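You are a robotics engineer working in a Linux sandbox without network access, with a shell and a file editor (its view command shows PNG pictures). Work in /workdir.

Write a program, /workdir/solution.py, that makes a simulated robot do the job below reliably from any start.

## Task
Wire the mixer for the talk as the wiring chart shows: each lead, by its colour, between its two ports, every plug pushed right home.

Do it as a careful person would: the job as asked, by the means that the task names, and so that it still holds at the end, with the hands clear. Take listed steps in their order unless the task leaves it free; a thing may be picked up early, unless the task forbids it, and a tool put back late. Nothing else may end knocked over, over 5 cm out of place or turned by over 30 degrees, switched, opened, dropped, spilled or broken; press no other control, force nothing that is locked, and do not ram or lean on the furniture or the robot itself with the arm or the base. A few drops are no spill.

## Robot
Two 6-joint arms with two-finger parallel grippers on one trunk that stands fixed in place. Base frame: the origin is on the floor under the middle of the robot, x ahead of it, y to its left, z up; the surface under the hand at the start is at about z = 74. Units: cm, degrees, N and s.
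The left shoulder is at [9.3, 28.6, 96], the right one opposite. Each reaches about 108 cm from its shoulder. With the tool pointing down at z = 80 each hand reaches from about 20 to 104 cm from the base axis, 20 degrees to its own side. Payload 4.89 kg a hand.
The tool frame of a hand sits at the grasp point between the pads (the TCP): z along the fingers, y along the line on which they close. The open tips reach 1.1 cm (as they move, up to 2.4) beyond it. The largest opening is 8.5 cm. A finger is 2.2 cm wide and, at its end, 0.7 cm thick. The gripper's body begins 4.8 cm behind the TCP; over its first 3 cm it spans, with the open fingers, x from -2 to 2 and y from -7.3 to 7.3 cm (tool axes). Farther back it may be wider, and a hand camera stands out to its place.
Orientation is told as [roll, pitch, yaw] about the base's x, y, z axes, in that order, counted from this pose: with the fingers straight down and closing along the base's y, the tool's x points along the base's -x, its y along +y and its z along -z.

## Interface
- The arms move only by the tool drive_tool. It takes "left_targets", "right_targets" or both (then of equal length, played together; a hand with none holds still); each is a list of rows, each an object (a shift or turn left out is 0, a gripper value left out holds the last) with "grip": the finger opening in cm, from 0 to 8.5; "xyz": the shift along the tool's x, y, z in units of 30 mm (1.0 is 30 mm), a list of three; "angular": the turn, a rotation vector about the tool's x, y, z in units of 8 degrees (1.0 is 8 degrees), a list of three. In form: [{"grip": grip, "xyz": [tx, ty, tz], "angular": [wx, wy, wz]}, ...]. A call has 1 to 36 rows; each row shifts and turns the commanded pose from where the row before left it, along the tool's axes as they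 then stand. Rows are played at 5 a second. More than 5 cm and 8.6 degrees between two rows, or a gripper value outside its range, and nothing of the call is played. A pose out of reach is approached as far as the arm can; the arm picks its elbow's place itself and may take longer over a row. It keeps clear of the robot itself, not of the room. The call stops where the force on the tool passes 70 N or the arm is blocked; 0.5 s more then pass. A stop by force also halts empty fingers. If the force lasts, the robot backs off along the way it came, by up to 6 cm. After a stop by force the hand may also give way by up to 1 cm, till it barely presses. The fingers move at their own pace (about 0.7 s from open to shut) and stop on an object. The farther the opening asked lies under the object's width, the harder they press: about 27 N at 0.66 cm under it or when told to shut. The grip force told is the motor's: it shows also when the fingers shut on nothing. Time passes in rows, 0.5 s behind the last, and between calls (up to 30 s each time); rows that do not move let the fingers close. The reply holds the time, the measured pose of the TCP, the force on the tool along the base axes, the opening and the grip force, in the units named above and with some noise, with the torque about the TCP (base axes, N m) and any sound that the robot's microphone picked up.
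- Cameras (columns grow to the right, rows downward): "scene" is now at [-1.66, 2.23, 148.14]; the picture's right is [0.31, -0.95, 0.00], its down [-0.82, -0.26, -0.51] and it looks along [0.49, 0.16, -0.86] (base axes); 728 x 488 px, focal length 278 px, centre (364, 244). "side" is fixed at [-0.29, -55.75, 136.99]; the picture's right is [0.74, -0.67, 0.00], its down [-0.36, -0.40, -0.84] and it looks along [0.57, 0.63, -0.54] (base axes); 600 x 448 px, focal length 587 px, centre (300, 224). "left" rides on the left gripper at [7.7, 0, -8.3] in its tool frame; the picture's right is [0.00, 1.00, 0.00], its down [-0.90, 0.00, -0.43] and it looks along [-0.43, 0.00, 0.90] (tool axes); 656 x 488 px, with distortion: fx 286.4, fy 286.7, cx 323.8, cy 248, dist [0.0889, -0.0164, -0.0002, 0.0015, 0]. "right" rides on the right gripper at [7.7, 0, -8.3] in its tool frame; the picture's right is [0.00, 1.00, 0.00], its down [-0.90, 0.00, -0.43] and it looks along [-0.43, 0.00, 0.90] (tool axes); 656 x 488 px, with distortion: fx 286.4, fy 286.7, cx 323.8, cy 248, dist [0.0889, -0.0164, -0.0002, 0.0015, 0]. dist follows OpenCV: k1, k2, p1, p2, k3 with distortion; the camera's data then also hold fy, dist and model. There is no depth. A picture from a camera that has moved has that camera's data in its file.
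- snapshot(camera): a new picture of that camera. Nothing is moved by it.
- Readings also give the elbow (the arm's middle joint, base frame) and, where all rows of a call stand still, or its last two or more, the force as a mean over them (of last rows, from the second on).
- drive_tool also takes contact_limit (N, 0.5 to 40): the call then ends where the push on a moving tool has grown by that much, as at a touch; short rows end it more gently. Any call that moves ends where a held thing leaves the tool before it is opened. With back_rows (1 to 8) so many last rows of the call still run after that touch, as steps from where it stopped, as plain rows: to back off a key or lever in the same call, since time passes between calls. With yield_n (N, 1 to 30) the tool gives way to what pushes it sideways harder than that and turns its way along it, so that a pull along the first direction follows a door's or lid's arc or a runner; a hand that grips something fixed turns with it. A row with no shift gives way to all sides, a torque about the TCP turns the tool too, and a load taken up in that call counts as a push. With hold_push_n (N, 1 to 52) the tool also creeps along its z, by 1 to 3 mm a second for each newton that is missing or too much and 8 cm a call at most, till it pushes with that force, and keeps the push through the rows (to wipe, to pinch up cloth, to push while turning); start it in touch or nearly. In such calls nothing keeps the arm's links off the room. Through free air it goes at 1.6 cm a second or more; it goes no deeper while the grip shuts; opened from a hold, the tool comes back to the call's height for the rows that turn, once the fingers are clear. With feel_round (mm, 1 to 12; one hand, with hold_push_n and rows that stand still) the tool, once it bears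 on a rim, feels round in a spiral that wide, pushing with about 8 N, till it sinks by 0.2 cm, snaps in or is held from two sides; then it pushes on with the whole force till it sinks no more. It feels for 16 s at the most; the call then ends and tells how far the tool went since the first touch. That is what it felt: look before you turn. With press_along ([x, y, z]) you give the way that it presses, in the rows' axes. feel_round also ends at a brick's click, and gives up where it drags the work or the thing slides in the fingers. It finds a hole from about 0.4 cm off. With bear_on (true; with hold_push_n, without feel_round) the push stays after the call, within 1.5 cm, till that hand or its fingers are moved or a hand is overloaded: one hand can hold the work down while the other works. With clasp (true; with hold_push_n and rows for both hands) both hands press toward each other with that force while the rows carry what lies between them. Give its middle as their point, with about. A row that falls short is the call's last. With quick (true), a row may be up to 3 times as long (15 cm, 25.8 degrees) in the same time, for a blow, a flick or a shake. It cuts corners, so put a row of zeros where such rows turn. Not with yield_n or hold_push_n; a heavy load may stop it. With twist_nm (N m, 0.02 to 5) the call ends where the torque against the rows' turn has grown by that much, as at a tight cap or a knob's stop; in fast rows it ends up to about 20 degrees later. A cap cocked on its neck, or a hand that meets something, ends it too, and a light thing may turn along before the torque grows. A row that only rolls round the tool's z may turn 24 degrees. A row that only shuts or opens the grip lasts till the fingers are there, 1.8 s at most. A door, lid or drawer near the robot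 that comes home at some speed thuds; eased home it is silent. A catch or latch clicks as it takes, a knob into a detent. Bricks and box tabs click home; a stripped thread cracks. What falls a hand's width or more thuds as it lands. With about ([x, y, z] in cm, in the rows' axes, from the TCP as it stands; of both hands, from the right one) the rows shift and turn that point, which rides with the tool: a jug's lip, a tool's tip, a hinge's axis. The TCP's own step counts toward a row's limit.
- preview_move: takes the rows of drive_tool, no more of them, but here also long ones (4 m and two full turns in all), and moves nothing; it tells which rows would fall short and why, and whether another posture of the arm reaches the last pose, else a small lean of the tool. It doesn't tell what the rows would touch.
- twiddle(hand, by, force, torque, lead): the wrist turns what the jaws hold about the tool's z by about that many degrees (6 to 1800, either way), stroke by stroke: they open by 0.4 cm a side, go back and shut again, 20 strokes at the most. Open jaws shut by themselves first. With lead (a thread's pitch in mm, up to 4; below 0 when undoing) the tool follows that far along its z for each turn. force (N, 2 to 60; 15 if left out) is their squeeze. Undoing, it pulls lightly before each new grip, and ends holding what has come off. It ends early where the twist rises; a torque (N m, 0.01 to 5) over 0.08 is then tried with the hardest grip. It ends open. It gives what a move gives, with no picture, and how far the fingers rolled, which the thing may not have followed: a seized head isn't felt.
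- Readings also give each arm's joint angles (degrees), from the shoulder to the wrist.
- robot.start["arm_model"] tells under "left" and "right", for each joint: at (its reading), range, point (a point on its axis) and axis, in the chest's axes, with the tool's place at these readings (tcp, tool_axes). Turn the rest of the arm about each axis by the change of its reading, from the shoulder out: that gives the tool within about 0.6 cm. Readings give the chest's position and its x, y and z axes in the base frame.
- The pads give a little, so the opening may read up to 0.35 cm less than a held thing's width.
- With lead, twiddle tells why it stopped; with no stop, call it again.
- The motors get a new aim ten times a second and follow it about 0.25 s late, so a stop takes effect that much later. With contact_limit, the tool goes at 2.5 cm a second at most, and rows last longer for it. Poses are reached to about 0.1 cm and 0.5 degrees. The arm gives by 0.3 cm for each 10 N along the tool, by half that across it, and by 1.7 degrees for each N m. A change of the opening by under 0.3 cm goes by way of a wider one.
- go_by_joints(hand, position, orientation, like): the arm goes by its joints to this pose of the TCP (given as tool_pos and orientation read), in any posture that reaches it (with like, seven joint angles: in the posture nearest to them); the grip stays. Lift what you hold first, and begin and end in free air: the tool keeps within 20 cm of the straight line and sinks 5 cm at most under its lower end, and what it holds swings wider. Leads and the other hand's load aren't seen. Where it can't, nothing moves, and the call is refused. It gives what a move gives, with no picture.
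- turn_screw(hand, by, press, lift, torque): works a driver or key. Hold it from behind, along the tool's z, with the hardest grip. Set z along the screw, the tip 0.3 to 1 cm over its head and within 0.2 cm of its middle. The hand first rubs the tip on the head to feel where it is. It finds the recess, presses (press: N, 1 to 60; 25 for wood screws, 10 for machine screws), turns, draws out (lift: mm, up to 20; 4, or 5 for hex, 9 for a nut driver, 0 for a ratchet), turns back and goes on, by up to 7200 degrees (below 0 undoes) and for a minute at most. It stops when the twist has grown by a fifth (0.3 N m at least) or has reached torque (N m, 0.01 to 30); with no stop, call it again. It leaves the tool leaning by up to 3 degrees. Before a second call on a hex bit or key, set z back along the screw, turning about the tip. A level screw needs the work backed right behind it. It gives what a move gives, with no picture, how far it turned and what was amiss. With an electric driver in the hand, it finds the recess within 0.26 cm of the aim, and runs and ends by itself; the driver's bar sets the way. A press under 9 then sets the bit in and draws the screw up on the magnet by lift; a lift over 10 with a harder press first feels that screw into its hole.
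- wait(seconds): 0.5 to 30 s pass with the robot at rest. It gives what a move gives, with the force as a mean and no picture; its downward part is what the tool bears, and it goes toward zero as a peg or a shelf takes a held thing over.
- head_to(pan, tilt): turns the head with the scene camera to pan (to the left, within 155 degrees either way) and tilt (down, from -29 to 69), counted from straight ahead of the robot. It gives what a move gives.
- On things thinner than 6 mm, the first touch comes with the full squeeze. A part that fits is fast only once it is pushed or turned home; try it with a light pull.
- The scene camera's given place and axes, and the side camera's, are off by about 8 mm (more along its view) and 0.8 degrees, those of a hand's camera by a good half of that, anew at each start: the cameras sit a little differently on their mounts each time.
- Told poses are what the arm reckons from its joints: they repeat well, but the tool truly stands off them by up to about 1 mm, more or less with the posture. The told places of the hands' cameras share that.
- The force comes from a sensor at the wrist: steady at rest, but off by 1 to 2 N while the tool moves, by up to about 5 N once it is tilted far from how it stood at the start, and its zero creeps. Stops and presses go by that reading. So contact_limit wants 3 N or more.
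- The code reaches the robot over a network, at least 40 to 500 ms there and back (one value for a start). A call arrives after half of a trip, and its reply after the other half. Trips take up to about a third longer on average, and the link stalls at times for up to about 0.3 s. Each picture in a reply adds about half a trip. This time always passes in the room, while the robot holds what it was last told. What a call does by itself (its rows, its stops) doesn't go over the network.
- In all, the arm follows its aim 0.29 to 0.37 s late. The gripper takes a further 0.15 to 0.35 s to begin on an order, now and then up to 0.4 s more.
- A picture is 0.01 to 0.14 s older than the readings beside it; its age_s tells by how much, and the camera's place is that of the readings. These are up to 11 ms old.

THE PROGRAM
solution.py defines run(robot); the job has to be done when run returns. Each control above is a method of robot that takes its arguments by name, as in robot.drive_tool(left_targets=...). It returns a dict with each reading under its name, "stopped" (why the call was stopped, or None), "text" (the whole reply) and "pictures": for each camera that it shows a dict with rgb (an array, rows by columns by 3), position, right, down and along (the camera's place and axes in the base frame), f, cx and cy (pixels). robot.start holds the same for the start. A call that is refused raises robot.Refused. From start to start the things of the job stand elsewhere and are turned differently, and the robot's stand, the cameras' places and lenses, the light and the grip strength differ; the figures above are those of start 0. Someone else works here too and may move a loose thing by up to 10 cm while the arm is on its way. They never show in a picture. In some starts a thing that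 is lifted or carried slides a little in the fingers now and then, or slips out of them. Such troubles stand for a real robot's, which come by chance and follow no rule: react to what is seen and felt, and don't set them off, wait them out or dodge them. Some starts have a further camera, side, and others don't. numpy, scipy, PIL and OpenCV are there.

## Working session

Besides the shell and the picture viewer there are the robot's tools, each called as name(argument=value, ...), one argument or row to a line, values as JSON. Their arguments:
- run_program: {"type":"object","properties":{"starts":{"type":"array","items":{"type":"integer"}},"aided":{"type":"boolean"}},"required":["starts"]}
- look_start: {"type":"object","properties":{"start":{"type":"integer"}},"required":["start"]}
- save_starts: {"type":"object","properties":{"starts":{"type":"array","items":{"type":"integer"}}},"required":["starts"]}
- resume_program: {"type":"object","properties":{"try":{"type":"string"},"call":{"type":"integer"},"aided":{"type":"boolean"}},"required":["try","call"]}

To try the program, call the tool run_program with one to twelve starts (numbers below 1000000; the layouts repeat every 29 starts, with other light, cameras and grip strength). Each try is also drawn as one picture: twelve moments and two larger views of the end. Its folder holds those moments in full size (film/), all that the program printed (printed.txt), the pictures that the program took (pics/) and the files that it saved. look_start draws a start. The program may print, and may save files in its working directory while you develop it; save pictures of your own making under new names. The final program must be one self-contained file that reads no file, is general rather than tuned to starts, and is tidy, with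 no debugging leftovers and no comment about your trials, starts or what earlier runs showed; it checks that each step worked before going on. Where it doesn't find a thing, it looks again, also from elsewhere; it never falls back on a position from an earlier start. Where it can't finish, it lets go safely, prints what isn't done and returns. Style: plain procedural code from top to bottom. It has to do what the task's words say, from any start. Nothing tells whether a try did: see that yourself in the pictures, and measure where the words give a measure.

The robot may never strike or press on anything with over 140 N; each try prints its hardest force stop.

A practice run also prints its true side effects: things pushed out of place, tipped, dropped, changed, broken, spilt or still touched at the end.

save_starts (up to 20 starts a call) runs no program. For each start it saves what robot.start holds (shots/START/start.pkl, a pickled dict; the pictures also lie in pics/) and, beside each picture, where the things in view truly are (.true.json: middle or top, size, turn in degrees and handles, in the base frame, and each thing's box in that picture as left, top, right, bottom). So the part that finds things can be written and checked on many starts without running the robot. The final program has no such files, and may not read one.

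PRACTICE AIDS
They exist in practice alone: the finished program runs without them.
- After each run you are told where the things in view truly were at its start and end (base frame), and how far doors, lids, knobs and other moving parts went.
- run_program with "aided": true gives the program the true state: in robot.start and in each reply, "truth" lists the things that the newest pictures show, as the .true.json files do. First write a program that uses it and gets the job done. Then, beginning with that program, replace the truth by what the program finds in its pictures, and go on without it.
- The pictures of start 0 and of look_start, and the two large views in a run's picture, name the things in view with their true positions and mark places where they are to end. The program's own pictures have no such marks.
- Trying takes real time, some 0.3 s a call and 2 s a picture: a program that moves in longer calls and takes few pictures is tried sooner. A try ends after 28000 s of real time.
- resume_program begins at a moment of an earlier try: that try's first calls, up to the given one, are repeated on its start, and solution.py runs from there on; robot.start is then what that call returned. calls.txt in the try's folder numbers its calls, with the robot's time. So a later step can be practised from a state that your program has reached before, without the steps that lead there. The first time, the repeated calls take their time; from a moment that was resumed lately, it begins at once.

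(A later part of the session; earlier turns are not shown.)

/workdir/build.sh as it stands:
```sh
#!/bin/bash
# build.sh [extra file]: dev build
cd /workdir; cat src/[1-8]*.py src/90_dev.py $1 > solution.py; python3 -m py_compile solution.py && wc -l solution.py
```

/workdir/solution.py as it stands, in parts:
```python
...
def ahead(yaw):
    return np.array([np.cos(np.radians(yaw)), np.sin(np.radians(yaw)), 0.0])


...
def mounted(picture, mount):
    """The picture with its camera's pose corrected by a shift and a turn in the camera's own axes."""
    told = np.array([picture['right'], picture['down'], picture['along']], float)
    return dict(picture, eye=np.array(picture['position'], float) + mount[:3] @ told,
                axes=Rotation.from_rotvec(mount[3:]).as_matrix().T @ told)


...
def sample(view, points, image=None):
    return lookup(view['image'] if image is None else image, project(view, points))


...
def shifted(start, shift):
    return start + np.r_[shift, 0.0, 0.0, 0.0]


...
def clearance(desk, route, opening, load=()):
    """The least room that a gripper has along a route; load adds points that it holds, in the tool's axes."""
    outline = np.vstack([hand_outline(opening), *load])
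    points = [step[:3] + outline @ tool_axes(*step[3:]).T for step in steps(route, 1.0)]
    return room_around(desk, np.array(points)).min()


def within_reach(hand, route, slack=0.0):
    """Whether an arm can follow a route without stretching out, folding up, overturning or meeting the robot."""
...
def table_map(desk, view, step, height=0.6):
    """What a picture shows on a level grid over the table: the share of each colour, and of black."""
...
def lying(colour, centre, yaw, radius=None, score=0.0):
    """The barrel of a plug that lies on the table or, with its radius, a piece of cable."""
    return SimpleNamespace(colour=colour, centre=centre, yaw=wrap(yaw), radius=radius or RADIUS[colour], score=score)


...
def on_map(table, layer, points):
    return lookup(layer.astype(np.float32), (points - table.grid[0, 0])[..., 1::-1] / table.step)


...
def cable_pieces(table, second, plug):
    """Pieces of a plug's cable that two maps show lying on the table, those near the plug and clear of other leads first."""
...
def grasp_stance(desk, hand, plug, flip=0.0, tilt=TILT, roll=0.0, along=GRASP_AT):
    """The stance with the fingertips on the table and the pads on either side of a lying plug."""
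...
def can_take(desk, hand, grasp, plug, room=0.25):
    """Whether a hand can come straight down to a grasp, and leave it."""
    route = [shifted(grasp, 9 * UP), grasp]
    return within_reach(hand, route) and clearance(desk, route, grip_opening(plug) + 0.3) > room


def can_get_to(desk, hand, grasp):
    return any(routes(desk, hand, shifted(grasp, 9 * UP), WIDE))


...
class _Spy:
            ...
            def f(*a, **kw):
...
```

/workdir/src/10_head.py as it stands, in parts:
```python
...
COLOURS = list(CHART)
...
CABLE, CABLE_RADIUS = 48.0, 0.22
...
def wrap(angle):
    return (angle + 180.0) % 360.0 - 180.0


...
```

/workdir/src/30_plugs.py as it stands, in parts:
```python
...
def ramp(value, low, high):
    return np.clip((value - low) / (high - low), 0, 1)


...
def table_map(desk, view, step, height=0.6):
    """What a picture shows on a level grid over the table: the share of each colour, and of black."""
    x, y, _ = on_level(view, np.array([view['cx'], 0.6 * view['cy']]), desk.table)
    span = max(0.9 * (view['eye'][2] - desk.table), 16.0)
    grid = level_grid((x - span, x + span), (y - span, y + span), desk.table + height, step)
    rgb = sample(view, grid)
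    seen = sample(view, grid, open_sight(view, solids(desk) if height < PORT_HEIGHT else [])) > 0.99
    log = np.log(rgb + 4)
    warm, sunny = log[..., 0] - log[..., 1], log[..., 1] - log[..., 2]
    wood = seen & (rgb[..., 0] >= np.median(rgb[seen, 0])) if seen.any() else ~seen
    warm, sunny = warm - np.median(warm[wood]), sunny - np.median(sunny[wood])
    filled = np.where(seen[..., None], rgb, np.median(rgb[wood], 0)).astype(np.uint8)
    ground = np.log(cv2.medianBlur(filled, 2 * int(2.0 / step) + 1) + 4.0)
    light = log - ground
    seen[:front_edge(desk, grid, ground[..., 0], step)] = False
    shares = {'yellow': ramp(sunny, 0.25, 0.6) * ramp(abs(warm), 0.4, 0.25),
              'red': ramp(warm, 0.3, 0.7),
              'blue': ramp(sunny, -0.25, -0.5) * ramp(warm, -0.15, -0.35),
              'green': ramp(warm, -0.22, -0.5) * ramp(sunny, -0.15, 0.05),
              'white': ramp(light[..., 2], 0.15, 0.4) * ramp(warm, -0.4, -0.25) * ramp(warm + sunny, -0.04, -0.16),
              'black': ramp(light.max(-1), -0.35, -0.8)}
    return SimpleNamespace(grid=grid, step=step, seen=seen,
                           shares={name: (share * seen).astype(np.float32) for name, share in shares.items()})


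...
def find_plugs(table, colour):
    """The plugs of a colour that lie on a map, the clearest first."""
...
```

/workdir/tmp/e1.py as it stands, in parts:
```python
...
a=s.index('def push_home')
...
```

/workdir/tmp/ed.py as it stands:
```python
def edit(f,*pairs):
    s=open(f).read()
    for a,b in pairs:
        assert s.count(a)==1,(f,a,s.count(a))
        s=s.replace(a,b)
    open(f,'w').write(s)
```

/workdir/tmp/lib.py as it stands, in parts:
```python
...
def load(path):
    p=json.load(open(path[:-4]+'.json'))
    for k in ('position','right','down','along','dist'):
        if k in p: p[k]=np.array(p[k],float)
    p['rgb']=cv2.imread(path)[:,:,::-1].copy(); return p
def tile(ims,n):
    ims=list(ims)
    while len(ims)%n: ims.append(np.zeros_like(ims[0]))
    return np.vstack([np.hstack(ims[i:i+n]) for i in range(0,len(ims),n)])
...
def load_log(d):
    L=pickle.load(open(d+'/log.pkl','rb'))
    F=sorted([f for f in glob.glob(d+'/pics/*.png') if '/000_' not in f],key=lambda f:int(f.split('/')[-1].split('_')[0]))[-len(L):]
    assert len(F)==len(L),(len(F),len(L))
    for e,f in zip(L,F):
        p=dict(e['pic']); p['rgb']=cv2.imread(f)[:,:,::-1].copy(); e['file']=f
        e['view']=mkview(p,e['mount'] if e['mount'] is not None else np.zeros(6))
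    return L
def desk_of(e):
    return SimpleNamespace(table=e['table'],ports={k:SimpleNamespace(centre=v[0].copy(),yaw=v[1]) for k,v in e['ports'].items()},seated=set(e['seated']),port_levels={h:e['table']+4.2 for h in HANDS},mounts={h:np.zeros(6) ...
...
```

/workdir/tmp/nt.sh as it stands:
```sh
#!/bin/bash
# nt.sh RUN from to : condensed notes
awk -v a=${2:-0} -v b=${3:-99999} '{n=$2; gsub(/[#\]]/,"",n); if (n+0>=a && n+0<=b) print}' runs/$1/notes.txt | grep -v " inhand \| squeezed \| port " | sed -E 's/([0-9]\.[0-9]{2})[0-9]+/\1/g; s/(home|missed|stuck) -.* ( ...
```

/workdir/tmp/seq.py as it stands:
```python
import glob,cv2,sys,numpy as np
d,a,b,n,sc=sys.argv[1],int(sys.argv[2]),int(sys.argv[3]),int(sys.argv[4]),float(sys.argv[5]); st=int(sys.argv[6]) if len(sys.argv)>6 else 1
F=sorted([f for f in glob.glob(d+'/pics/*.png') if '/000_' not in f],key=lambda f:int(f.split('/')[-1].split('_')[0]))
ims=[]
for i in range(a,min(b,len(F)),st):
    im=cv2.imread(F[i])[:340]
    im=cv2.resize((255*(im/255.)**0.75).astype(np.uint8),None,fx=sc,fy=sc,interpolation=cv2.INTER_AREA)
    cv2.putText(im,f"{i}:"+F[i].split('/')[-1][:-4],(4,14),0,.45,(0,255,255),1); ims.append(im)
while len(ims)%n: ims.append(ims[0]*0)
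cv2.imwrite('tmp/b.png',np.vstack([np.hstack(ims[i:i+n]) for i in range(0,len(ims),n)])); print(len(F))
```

run_program(
  starts=[928002,957005,986012,14520],
)

```text
start 928002: the program ran to its end; ended at 269 s after 159 calls; force stops 0; side effects: none; picture: runs/038_start928002/film.png
truly, at the start (base frame, cm): yellow lead middle [47.0, 1.4, 74.4]; yellow plug middle [41.8, 27.2, 74.6], turned -73.0 degrees; yellow plug middle [52.2, -24.2, 74.6], turned -68.0 degrees; red lead middle [39.9, 9.3, 74.3]; red plug middle [45.5, 36.2, 74.7], turned -179.0 degrees; red plug middle [34.4, -17.5, 74.7], turned 81.0 degrees; blue lead middle [56.5, 3.7, 74.3]; blue plug middle [56.0, 31.1, 74.7], turned -158.0 degrees; blue plug middle [56.8, -23.7, 74.7], turned -4.0 degrees; green lead middle [47.2, -9.1, 74.3]; green plug middle [42.7, 17.8, 74.7], turned 5.0 degrees; green plug middle [52.6, -35.9, 74.7], turned -179.0 degrees; white lead middle [44.7, -7.2, 74.3]; white plug middle [45.1, 19.1, 74.6], turned 174.0 degrees; white plug middle [48.5, -32.2, 74.6], turned 29.0 degrees; headphone amplifier middle [66.0, -17.0, 78.5], turned -90.0 degrees
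truly, at the end (base frame, cm): yellow lead middle [47.0, 1.4, 74.4]; yellow plug middle [41.8, 27.2, 74.6], turned -72.0 degrees; yellow plug middle [52.2, -24.2, 74.6], turned -69.0 degrees; red lead middle [39.9, 9.3, 74.3]; red plug middle [45.5, 36.2, 74.7], turned 0.0 degrees; red plug middle [34.4, -17.5, 74.7], turned 15.0 degrees; blue lead middle [49.1, 5.0, 75.2]; blue plug middle [59.4, 21.2, 78.3], turned 40.0 degrees; blue plug middle [56.4, -19.7, 74.7], turned -163.0 degrees; green lead middle [47.2, -9.1, 74.3]; green plug middle [42.7, 17.8, 74.7], turned 7.0 degrees; green plug middle [52.6, -35.9, 74.7], turned 15.0 degrees; white lead middle [44.7, -7.2, 74.3]; white plug middle [45.1, 19.1, 74.6], turned -180.0 degrees; white plug middle [48.5, -32.2, 74.6], turned 17.0 degrees; headphone amplifier middle [66.0, -17.0, 78.5], turned -90.0 degrees
['blue', 'red', 'yellow']
blue lead: the blue plug does not lie where it can be taken
{('blue', 'blue')}

start 957005: the program ran to its end; ended at 314 s after 177 calls; force stops 0; side effects: none; picture: runs/038_start957005/film.png
truly, at the start (base frame, cm): yellow lead middle [40.2, 19.8, 74.3]; yellow plug middle [39.0, 46.1, 74.6], turned 155.0 degrees; yellow plug middle [38.3, -6.4, 74.6], turned -12.0 degrees; red lead middle [27.4, 6.2, 74.3]; red plug middle [28.8, 33.5, 74.7], turned -154.0 degrees; red plug middle [26.0, -21.2, 74.7], turned -115.0 degrees; blue lead middle [46.1, 12.7, 74.3]; blue plug middle [46.1, 40.1, 74.7], turned -159.0 degrees; blue plug middle [46.0, -14.7, 74.7], turned -5.0 degrees; green lead middle [35.7, -3.6, 74.3]; green plug middle [29.9, 23.2, 74.7], turned -157.0 degrees; green plug middle [41.4, -30.4, 74.7], turned -157.0 degrees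; white lead middle [42.8, 5.2, 74.3]; white plug middle [43.2, 31.8, 74.6], turned -177.0 degrees; white plug middle [42.2, -21.4, 74.6], turned 178.0 degrees; host microphone middle [53.7, 37.1, 84.6], turned -94.0 degrees
truly, at the end (base frame, cm): yellow lead middle [39.3, 19.8, 74.3]; yellow plug middle [39.0, 46.0, 74.6], turned 13.0 degrees; yellow plug middle [38.3, -6.4, 74.6], turned -12.0 degrees; red lead middle [27.4, 6.2, 74.3]; red plug middle [28.8, 33.5, 74.7], turned -154.0 degrees; red plug middle [26.0, -21.2, 74.7], turned -115.0 degrees; blue lead middle [39.4, 13.0, 75.1]; blue plug middle [49.4, 26.5, 78.3], turned 15.0 degrees; blue plug middle [45.3, -11.0, 74.7], turned -178.0 degrees; green lead middle [35.7, -3.6, 74.3]; green plug middle [29.9, 23.2, 74.7], turned -167.0 degrees; green plug middle [41.4, -30.4, 74.7], turned -157.0 degrees; white lead middle [41.8, 5.1, 74.3]; white plug middle [38.7, 31.5, 74.6], turned -168.0 degrees; white plug middle [42.2, -21.4, 74.6], turned -175.0 degrees; label middle [39.8, -70.0, 81.5], turned -90.0 degrees
['blue', 'yellow', 'red']
blue lead: the blue plug does not lie where it can be taken
{('blue', 'blue')}

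start 986012: the program ran to its end; ended at 306 s after 206 calls; force stops 0; side effects: none; picture: runs/038_start986012/film.png
truly, at the start (base frame, cm): yellow lead middle [42.4, -13.5, 74.3]; yellow plug middle [43.3, 12.8, 74.6], turned 177.0 degrees; yellow plug middle [46.3, -39.1, 74.6], turned -69.0 degrees; red lead middle [29.2, -3.0, 74.3]; red plug middle [31.0, 22.9, 74.7], turned -151.0 degrees; red plug middle [26.4, -29.6, 74.7], turned -128.0 degrees; blue lead middle [45.0, -23.0, 74.3]; blue plug middle [44.2, 4.4, 74.7], turned 139.0 degrees; blue plug middle [45.8, -50.3, 74.7], turned -6.0 degrees; green lead middle [30.0, -4.9, 74.3]; green plug middle [26.1, 22.1, 74.7], turned -148.0 degrees; green plug middle [33.9, -32.0, 74.7], turned -149.0 degrees; white lead middle [38.0, -24.4, 74.3]; white plug middle [39.1, 1.9, 74.6], turned 173.0 degrees; white plug middle [40.2, -50.8, 74.6], turned -70.0 degrees; guest microphone middle [53.7, 6.8, 84.6], turned -88.0 degrees
truly, at the end (base frame, cm): yellow lead middle [39.1, -13.5, 74.4]; yellow plug middle [40.7, 12.2, 74.6], turned 14.0 degrees; yellow plug middle [46.1, -38.4, 74.6], turned -64.0 degrees; red lead middle [29.2, -3.0, 74.3]; red plug middle [31.0, 22.9, 74.7], turned -151.0 degrees; red plug middle [26.4, -29.6, 74.7], turned -128.0 degrees; blue lead middle [38.0, -10.8, 75.0]; blue plug middle [48.1, 6.6, 78.3], turned 103.0 degrees; blue plug middle [43.5, -36.4, 74.7], turned 173.0 degrees; green lead middle [30.0, -4.9, 74.3]; green plug middle [26.1, 22.1, 74.7], turned -148.0 degrees; green plug middle [33.9, -32.0, 74.7], turned -149.0 degrees; white lead middle [37.5, -24.3, 74.3]; white plug middle [36.1, 2.2, 74.6], turned 174.0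 degrees; white plug middle [40.2, -50.8, 74.6], turned 175.0 degrees; battery pack middle [46.7, 28.3, 78.4], turned -82.0 degrees
['blue', 'yellow', 'red']
blue lead: the blue plug does not lie where it can be taken
{('blue', 'blue')}

start 14520: the program ran to its end; ended at 207 s after 132 calls; force stops 0; side effects: none; picture: runs/038_start14520/film.png
truly, at the start (base frame, cm): yellow lead middle [42.4, 6.5, 74.3]; yellow plug middle [45.5, 32.7, 74.6], turned -173.0 degrees; yellow plug middle [39.4, -19.6, 74.6], turned -168.0 degrees; red lead middle [32.3, 8.2, 74.3]; red plug middle [36.6, 35.3, 74.7], turned -155.0 degrees; red plug middle [28.1, -18.9, 74.7], turned -108.0 degrees; blue lead middle [43.6, -4.8, 74.3]; blue plug middle [44.8, 22.1, 74.7], turned -68.0 degrees; blue plug middle [41.1, -31.4, 74.7], turned -94.0 degrees; green lead middle [32.9, -13.5, 74.3]; green plug middle [34.6, 13.9, 74.7], turned 175.0 degrees; green plug middle [33.0, -40.9, 74.7], turned 0.0 degrees; white lead middle [42.4, -15.5, 74.4]; white plug middle [36.1, 9.9, 74.6], turned -165.0 degrees; white plug middle [41.7, -41.3, 74.6], turned -16.0 degrees; guest microphone middle [55.0, 16.9, 84.6], turned -76.0 degrees
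truly, at the end (base frame, cm): yellow lead middle [42.4, 6.5, 74.3]; yellow plug middle [45.5, 32.7, 74.6], turned 179.0 degrees; yellow plug middle [39.4, -19.6, 74.6], turned -174.0 degrees; red lead middle [32.3, 8.2, 74.3]; red plug middle [36.6, 35.3, 74.7], turned -155.0 degrees; red plug middle [28.1, -18.9, 74.7], turned -108.0 degrees; blue lead middle [43.7, -4.8, 74.3]; blue plug middle [44.8, 22.2, 74.7], turned 179.0 degrees; blue plug middle [41.1, -31.5, 74.7], turned -13.0 degrees; green lead middle [32.9, -13.5, 74.3]; green plug middle [34.6, 13.9, 74.7], turned 175.0 degrees; green plug middle [33.0, -40.9, 74.7], turned 0.0 degrees; white lead middle [42.4, -15.5, 74.4]; white plug middle [36.1, 9.9, 74.6], turned -165.0 degrees; white plug middle [41.7, -41.3, 74.6], turned -16.0 degrees; headphone amplifier middle [53.3, -21.5, 78.5], turned -84.0 degrees
['yellow', 'blue', 'red']
yellow lead: the yellow plug does not lie where it can be taken
yellow lead: the fingers came down on something at the yellow plug
blue lead: the blue plug does not lie where it can be taken
blue lead: the blue plug and its cable lie out of reach of the fingers
set()
```

```bash
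cd /workdir && grep -h "rake" runs/038_*/notes.txt | cut -c1-200; tmp/nt.sh 038_start14520 70 200; python3 tmp/seq.py runs/038_start14520 22 36 4 0.7 2
```

```text
[167s #98] rake blue [56.02, 23.74, 74.16] 0.25 0.65 above -0.02
[171s #99] raked [-7.01, -0.05, 0.0] [0.0, 0.8, -0.2]
[169s #98] rake blue [45.88, 28.95, 74.19] -3.9600000381469727 0.65 above 0.04
[174s #99] raked [-6.9, 0.38, 0.02] [0.6, 0.7, 0.2]
[160s #111] rake blue [44.21, -0.56, 74.24] 0.38999998569488525 0.65 above -0.06
[164s #112] raked [-6.95, -0.02, 0.0] [0.7, -0.3, -0.1]
[101s #70] calibrate left [0.12, 0.19, -0.3] [0.19, -0.32, -0.16] z 78.23 n {'mixer': 38, 'yellow': 3, 'red': 5, 'blue': 7, 'green': 4, 'white': 1} res 0.17 0.49
[101s #70] calibrate left [0.12, 0.2, -0.29] [0.18, -0.32, -0.16] z 78.23 n {'mixer': 38, 'yellow': 3, 'red': 4, 'blue': 7, 'green': 4, 'white': 1} res 0.16 0.47
[101s #70] calibrate left [0.13, 0.2, -0.29] [0.18, -0.34, -0.17] z 78.23 n {'mixer': 39, 'yellow': 3, 'red': 4, 'blue': 7, 'green': 4, 'white': 1} res 0.16 0.48
[101s #70] {'mixer': ([51.06, -1.92], 0.1), 'yellow': ([50.06, 38.42], 6.5), 'red': ([48.1, 28.14], 0.0), 'blue': ([50.15, 15.74], 13.5), 'green': ([48.34, -21.96], 6.0), 'white': ([49.2, -36.75], 3.0)}
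[113s #76] search yellow [([39.5, -19.2], -92, 1.08), ([45.4, 32.7], 82, 1.02)]
[113s #76] search red [([28.4, -17.5], -98, 1.17), ([36.4, 34.4], 81, 1.11)]
[113s #76] search blue [([41.1, -30.3], -82, 1.02), ([44.8, 21.1], 86, 0.99)]
[113s #76] search yellow [([39.5, -19.2], -92, 1.08), ([45.4, 32.7], 82, 1.02)]
[121s #79] inspect yellow [45.44, 32.71, 74.63] 84.0 1.13 clean True 0.0
[121s #79] TROUBLE yellow yellow the yellow plug does not lie where it can be taken
[138s #88] search yellow [([39.4, -19.3], -94, 1.08), ([45.4, 32.7], 82, 1.01)]
[146s #94] drag yellow [43.78, 17.73, 74.25] 99.66 -28.35 [-6.75, -7.37, 0.0]
[158s #99] above 0.95
[158s #99] TROUBLE yellow yellow the fingers came down on something at the yellow plug
[174s #108] search blue [([41.1, -30.3], -82, 1.03), ([44.8, 21.2], 88, 0.97)]
[179s #111] inspect blue [44.75, 21.24, 74.63] 88.5 1.10 clean False 0.77
[179s #111] TROUBLE blue blue the blue plug does not lie where it can be taken
[195s #120] search blue [([41.1, -30.4], -84, 1.0), ([44.9, 21.1], 86, 0.97)]
[201s #126] TROUBLE blue blue the blue plug and its cable lie out of reach of the fingers
[207s #132] search red [([28.5, -17.6], -98, 1.17), ([36.4, 34.4], 81, 1.11)]
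36
```

View /workdir/tmp/b.png

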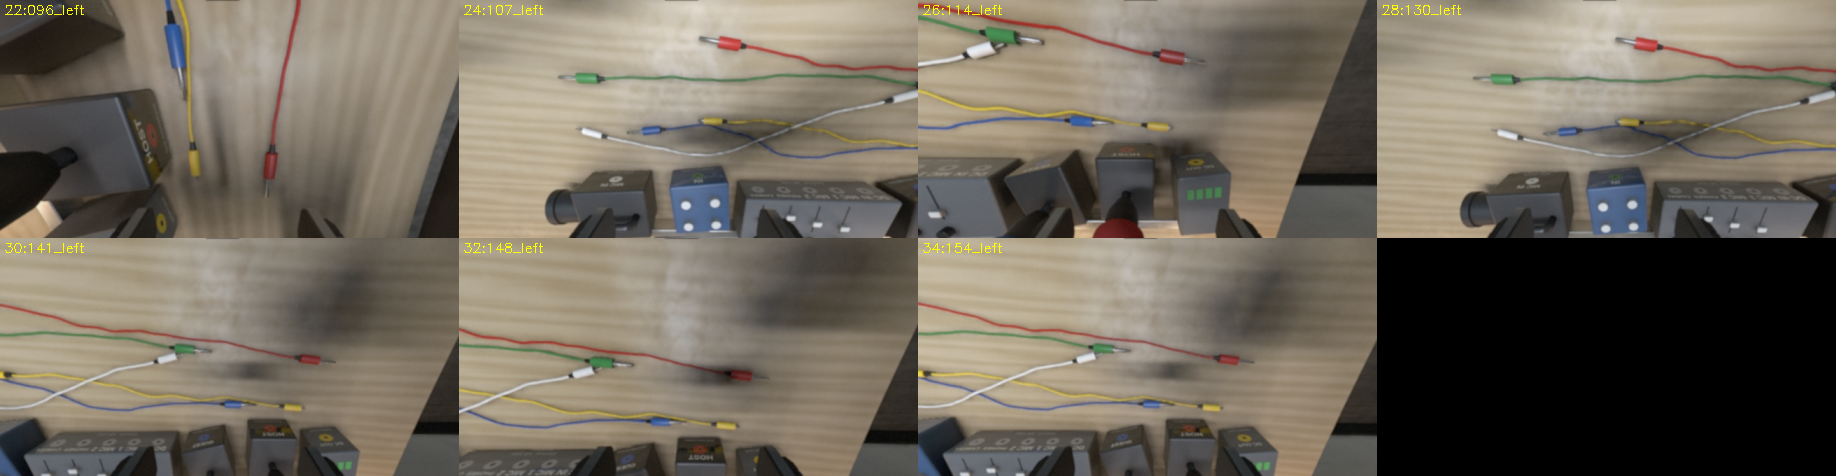

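```bash
cd /workdir && cat tmp/lib.py | head -40; cat > tmp/t1.py <<'E'
exec(open('tmp/lib.py').read())
d='runs/038_start14520'; L=pickle.load(open(d+'/log.pkl','rb'))
F=sorted([f for f in glob.glob(d+'/pics/*.png') if '/000_' not in f],key=lambda f:int(f.split('/')[-1].split('_')[0]))[-len(L):]
import importlib.util
spec=importlib.util.spec_from_file_location('S','/workdir/solution.py'); S=importlib.util.module_from_spec(spec); spec.loader.exec_module(S)
from types import SimpleNamespace as NS
def V(i):
    e=L[i]; rgb=cv2.imread(F[i])[...,::-1]
    return S.mounted(dict(e['pic'],image=cv2.GaussianBlur(rgb.astype(np.float32),(0,0),0.7)),e['mount'])
i=[k for k,e in enumerate(L) if e['n']==126][0]; e=L[i]
desk=NS(table=e['table'],ports={k:NS(centre=c,yaw=y) for k,(c,y) in e['ports'].items()},seated=e['seated'],reading=e['reading'],hand='left',mishaps=[])
second,table=[S.table_map(desk,V(k),0.1,0.22) for k in (i-1,i)]
plug=S.lying('blue',np.array([44.9,21.1,74.6]),86)
P=S.cable_pieces(table,second,plug)
print(len(P))
for p in P[:12]:
    yaw=p.yaw%180-90
    b=S.lying('blue',p.centre+1.75*S.ahead(yaw),yaw,0.22)
    o=[]
    for h in S.HANDS:
        st=S.grasp_stance(desk,h,b,along=0.0); en=S.shifted(st,-7*S.ahead(yaw))
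        o.append((S.within_reach(h,[S.shifted(st,9*S.UP),st]),round(S.clearance(desk,[S.shifted(st,9*S.UP),st],1.44),2),S.can_take(desk,h,en,b),S.can_get_to(desk,h,st)))
    print(p.centre.round(1),round(yaw),o)
cv2.imwrite('tmp/a.png',np.hstack([(255*t.shares['blue']).astype(np.uint8) for t in (second,table)]))
for t,k in ((second,i-1),(table,i)):
    pts=np.array([[[x,8.0,74.25] for x in np.arange(44.5,47.5,0.15)]]); print(S.sample(V(k),pts)[0].round().astype(int).tolist()); print(S.on_map(t,t.shares['blue'],pts).round(2))
E
python3 tmp/t1.py
```

```text
import glob, pickle, json, sys, time
for f in sorted(glob.glob('/workdir/src/[1-8]*.py')): exec(compile(open(f).read(), f, 'exec'))
def save(f,im): cv2.imwrite(f,np.ascontiguousarray(im[:,:,::-1]) if im.ndim==3 else im)
def mkview(p, mount=np.zeros(6)):
    v=mounted(p,mount); v['image']=cv2.GaussianBlur(p['rgb'].astype(np.float32),(0,0),0.7); return v
def load(path):
    p=json.load(open(path[:-4]+'.json'))
    for k in ('position','right','down','along','dist'):
        if k in p: p[k]=np.array(p[k],float)
    p['rgb']=cv2.imread(path)[:,:,::-1].copy(); return p
def tile(ims,n):
    ims=list(ims)
    while len(ims)%n: ims.append(np.zeros_like(ims[0]))
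    return np.vstack([np.hstack(ims[i:i+n]) for i in range(0,len(ims),n)])
def note(*a): print(' '.join(str(np.round(x,2).tolist()) if isinstance(x,(np.ndarray,float,np.floating)) else str(x) for x in a))
def load_log(d):
    L=pickle.load(open(d+'/log.pkl','rb'))
    F=sorted([f for f in glob.glob(d+'/pics/*.png') if '/000_' not in f],key=lambda f:int(f.split('/')[-1].split('_')[0]))[-len(L):]
    assert len(F)==len(L),(len(F),len(L))
    for e,f in zip(L,F):
        p=dict(e['pic']); p['rgb']=cv2.imread(f)[:,:,::-1].copy(); e['file']=f
        e['view']=mkview(p,e['mount'] if e['mount'] is not None else np.zeros(6))
    return L
def desk_of(e):
    return SimpleNamespace(table=e['table'],ports={k:SimpleNamespace(centre=v[0].copy(),yaw=v[1]) for k,v in e['ports'].items()},seated=set(e['seated']),port_levels={h:e['table']+4.2 for h in HANDS},mounts={h:np.zeros(6) for h in HANDS},hand=None,reading=e['reading'])
def true_plugs(truth):
    out=[]
    for t in truth:
        if t['name'].endswith(' plug'):
            col=t['name'].split()[0]; c=np.array(t['centre'],float)
            lead=[l for l in truth if l['name']==col+' lead']
            if not lead or 'corners' not in lead[0]: continue
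            E=np.array(lead[0]['corners'],float); e=E[np.linalg.norm(E-c,axis=1).argmin()]
            d=c-e; n=np.linalg.norm(d)
            if n>4.5: continue
            d/=n; out.append(SimpleNamespace(colour=col,centre=c-d*(PIN[col]-BOOT)/2,yaw=np.degrees(np.arctan2(d[1],d[0])),dz=d[2]))
    return out
0
[[117, 104, 86], [103, 94, 88], [81, 80, 93], [63, 69, 99], [69, 74, 107], [94, 93, 112], [119, 110, 109], [133, 120, 104], [139, 124, 102], [143, 127, 102], [144, 128, 102], [145, 129, 103], [146, 130, 104], [146, 131, 105], [146, 130, 104], [145, 129, 104], [144, 128, 102], [141, 125, 99], [137, 120, 94], [132, 115, 89]]
[[0.   0.   0.   0.13 0.18 0.   0.   0.   0.   0.   0.   0.   0.   0.
  0.   0.   0.   0.   0.   0.  ]]
[[131, 114, 91], [118, 104, 90], [93, 89, 96], [63, 71, 105], [57, 69, 110], [90, 90, 108], [119, 108, 101], [134, 118, 97], [140, 124, 100], [145, 128, 103], [146, 129, 104], [147, 130, 105], [146, 130, 105], [147, 131, 105], [147, 131, 105], [147, 130, 104], [145, 128, 102], [143, 126, 100], [139, 122, 96], [134, 117, 91]]
[[0.   0.   0.   0.34 0.46 0.03 0.   0.   0.   0.   0.   0.   0.   0.
  0.   0.   0.   0.   0.   0.  ]]
```

```bash
cd /workdir && cat > tmp/t2.py <<'E'
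exec(open('tmp/lib.py').read())
from multiprocessing import Pool
cv2.setNumThreads(1)
src=open('src/30_plugs.py').read()
old="ramp(sunny, -0.25, -0.5) * ramp(warm, -0.15, -0.35)"
assert old in src
G=dict(globals()); exec(src.replace(old,"ramp(sunny, -0.3, -0.55) * ramp(warm + sunny, -0.5, -0.8) * ramp(warm, -0.08, -0.2)"),G)
new_map=G['table_map']
def one(d):
    L=load_log(d); E=[e for e in L if e['n']>66 and e['view']['eye'][2]>95 and e['view']['axes'][2][2]<-0.89 and len(e['ports'])==6]
    E=E[::max(len(E)//14,1)]
    diff=[];cnt=np.zeros(6,int);n=0
    for k,e in enumerate(E):
        desk=desk_of(e)
        a,b=table_map(desk,e['view'],0.12),new_map(desk,e['view'],0.12)
        for c in ('blue','white'):
            pa,pb=find_plugs(a,c),find_plugs(b,c); n+=len(pa)
            for p in pa:
                m=[q for q in pb if np.linalg.norm(q.centre-p.centre)<0.3 and abs(wrap(q.yaw-p.yaw))<5]
                if not m: diff.append(('lost',e['n'],c,round(p.score,2)))
                elif abs(m[0].score-p.score)>0.08: diff.append(('score',e['n'],c,round(p.score,2),round(m[0].score,2)))
            for q in pb:
                if not [p for p in pa if np.linalg.norm(q.centre-p.centre)<0.3 and abs(wrap(q.yaw-p.yaw))<5]: diff.append(('new',e['n'],c,round(q.score,2)))
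        if k==0:
            far=lambda c: lying(c,np.array([0.,0,74]),0)
            a,b=table_map(desk,e['view'],0.1,0.22),new_map(desk,e['view'],0.1,0.22)
            cnt=[len(cable_pieces(a,a,far(c))) for c in COLOURS]+[len(cable_pieces(b,b,far('blue')))]
    return f"{d[5:]} plugs {n} pieces y,r,b,g,w,newb {cnt} {[tuple(map(str,x)) for x in diff]}".replace("'","")
with Pool(4) as p:
    for l in p.imap(one,sorted(glob.glob('runs/034_*')+glob.glob('runs/038_*'))): print(l)
E
time python3 tmp/t2.py
```

```text
034_start232 plugs 22 pieces y,r,b,g,w,newb [27, 29, 1, 27, 26, 3] [(score, 101, blue, 1.03, 1.11)]
034_start233 plugs 16 pieces y,r,b,g,w,newb [29, 28, 9, 25, 22, 23] []
034_start234 plugs 21 pieces y,r,b,g,w,newb [25, 30, 17, 15, 20, 26] [(score, 843, blue, 1.01, 1.09)]
034_start235 plugs 10 pieces y,r,b,g,w,newb [23, 31, 2, 16, 27, 7] []
034_start236 plugs 15 pieces y,r,b,g,w,newb [24, 20, 2, 16, 21, 10] []
034_start237 plugs 20 pieces y,r,b,g,w,newb [32, 24, 2, 17, 25, 21] [(new, 304, blue, 0.75), (new, 421, blue, 0.73)]
034_start238 plugs 14 pieces y,r,b,g,w,newb [23, 22, 2, 22, 15, 8] []
034_start239 plugs 12 pieces y,r,b,g,w,newb [22, 16, 2, 18, 21, 5] [(score, 73, blue, 1.02, 1.11)]
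034_start240 plugs 20 pieces y,r,b,g,w,newb [19, 27, 2, 4, 25, 2] []
034_start241 plugs 11 pieces y,r,b,g,w,newb [36, 31, 11, 24, 22, 21] []
034_start242 plugs 19 pieces y,r,b,g,w,newb [27, 31, 2, 22, 24, 19] []
034_start282 plugs 21 pieces y,r,b,g,w,newb [27, 18, 2, 5, 21, 7] [(score, 135, blue, 1.03, 1.13), (score, 190, blue, 1.07, 1.17)]
038_start14520 plugs 31 pieces y,r,b,g,w,newb [19, 19, 2, 3, 17, 2] [(score, 73, blue, 0.99, 1.07), (score, 85, blue, 0.98, 1.07), (score, 105, blue, 0.97, 1.06), (score, 108, blue, 1.03, 1.12), (score, 117, blue, 0.97, 1.08), (score, 120, blue, 1.0, 1.09), (score, 123, blue, 1.12, 1.21), (score, 126, blue, 1.04, 1.14), (score, 132, blue, 0.99, 1.08)]
038_start928002 plugs 23 pieces y,r,b,g,w,newb [25, 27, 4, 16, 18, 21] []
038_start957005 plugs 25 pieces y,r,b,g,w,newb [35, 26, 2, 17, 25, 17] []
038_start986012 plugs 34 pieces y,r,b,g,w,newb [27, 26, 2, 22, 19, 11] []
real	3m2.150s
user	5m7.899s
sys	0m6.542s
```

```bash
cd /workdir && python3 - <<'E'
import sys
sys.path.insert(0,'tmp')
from ed import edit
edit('src/30_plugs.py',
("""    shares = {'yellow':""","""    # A cable is so thin that it blurs into the table: on a map of cables, fainter blue and green count.
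    gain = 1.8 if height == CABLE_RADIUS else 1.0
    shares = {'yellow':"""),
("ramp(sunny, -0.25, -0.5) * ramp(warm, -0.15, -0.35)","ramp(gain * sunny, -0.25, -0.5) * ramp(gain * warm, -0.15, -0.35)"),
("'green': ramp(warm, -0.22, -0.5)","'green': ramp(gain * warm, -0.22, -0.5)"))
E
cat > tmp/t2.py <<'E'
exec(open('tmp/lib.py').read())
from multiprocessing import Pool
cv2.setNumThreads(1)
def one(d):
    L=load_log(d); E=[e for e in L if e['n']>66 and e['view']['eye'][2]>95 and e['view']['axes'][2][2]<-0.89 and len(e['ports'])==6]
    e=[x for x in L if x['n']==126][0] if '14520' in d else E[0]
    a=table_map(desk_of(e),e['view'],0.1,0.22)
    im=sample(e['view'],a.grid).clip(0,255).astype(np.uint8)[:,:,::-1].copy(); cnt=[]
    for c in COLOURS:
        P=cable_pieces(a,a,lying(c,np.array([0.,0,74]),0)); cnt.append(len(P))
        if c in('blue','green'):
            for p in P:
                r,q=((p.centre-a.grid[0,0])[:2]/0.1).astype(int); cv2.circle(im,(int(q),int(r)),6,(255,255,0) if c=='blue' else (0,255,0),2)
    h=im.shape[0]; im=cv2.resize(im[int(h*.15):int(h*.8)],(400,260),interpolation=cv2.INTER_AREA)
    return f"{d[5:]} {cnt}",im
with Pool(4) as p: R=p.map(one,sorted(glob.glob('runs/034_*')+glob.glob('runs/038_*')))
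print('; '.join(r[0] for r in R)); cv2.imwrite('tmp/a.png',tile([r[1] for r in R],4))
E
python3 tmp/t2.py
```

```text
034_start232 [27, 29, 21, 29, 26]; 034_start233 [29, 28, 32, 32, 22]; 034_start234 [25, 30, 26, 15, 20]; 034_start235 [23, 31, 24, 17, 27]; 034_start236 [24, 20, 24, 18, 21]; 034_start237 [32, 24, 33, 17, 25]; 034_start238 [23, 22, 24, 25, 15]; 034_start239 [22, 16, 18, 21, 21]; 034_start240 [19, 27, 4, 22, 25]; 034_start241 [36, 31, 19, 25, 22]; 034_start242 [27, 31, 20, 23, 24]; 034_start282 [27, 18, 22, 33, 21]; 038_start14520 [21, 27, 23, 14, 14]; 038_start928002 [25, 27, 28, 17, 18]; 038_start957005 [35, 26, 29, 17, 25]; 038_start986012 [27, 26, 19, 30, 19]
```

View /workdir/tmp/a.png

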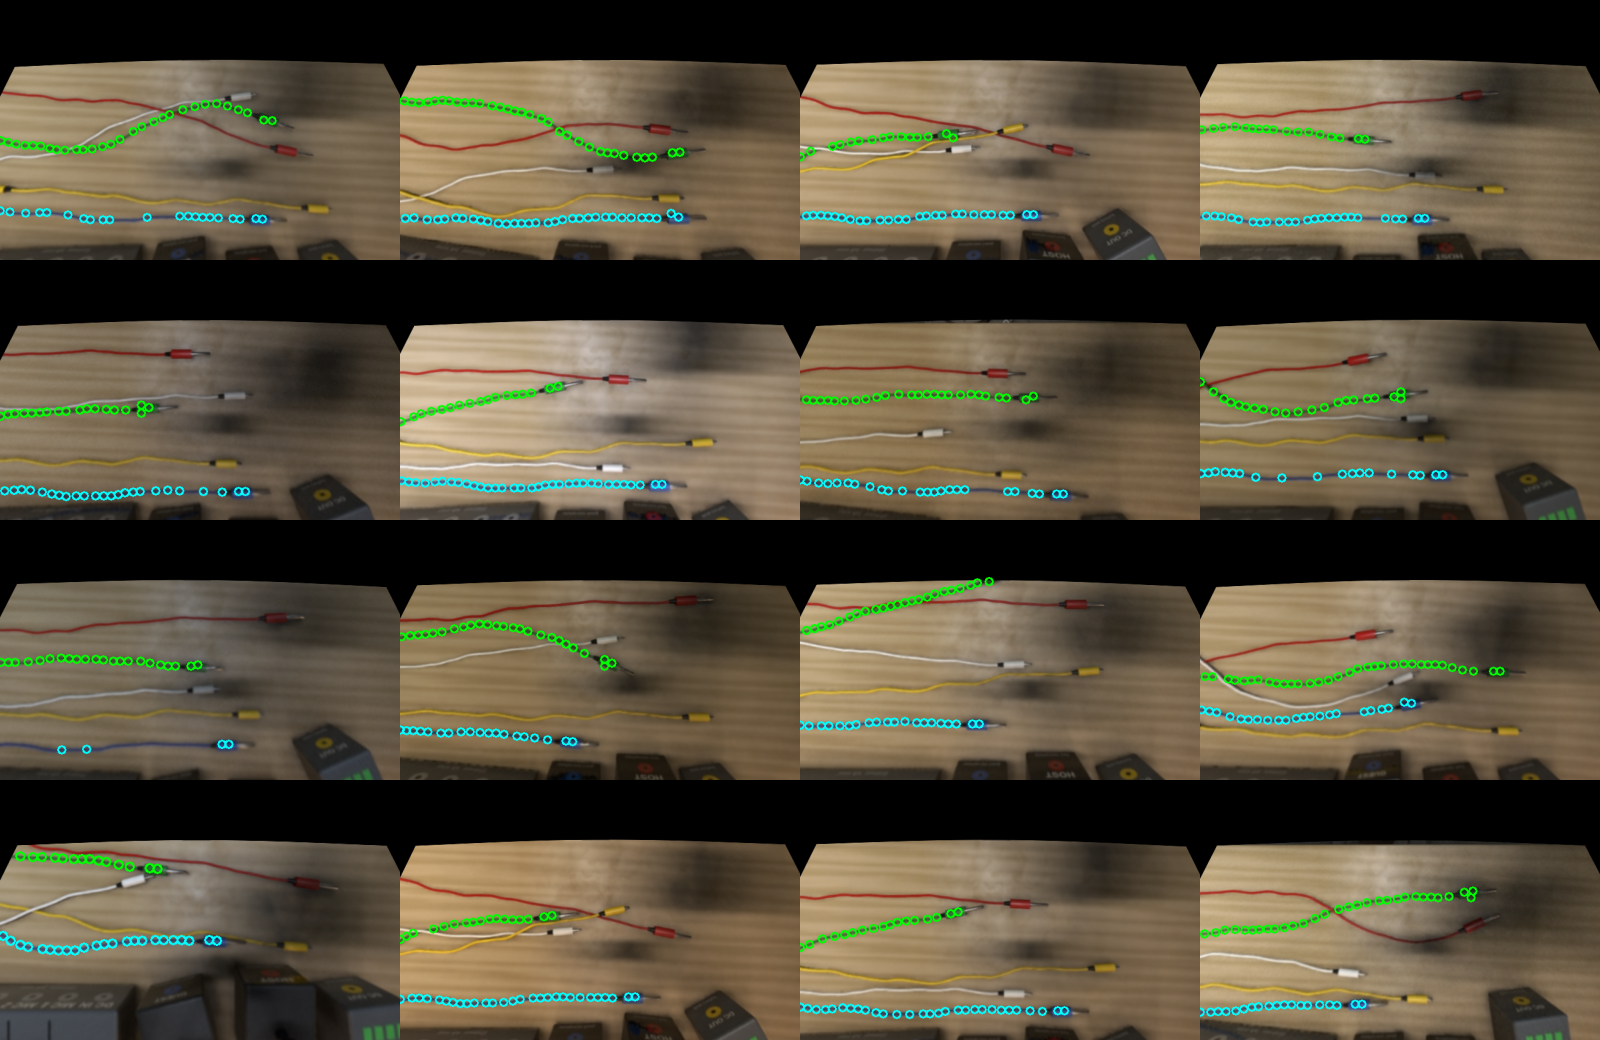

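```bash
cd /workdir && sed -i 's/gain = 1.8 if height/gain = 2.0 if height/' src/30_plugs.py && ./build.sh
```

```text
1558 solution.py
```

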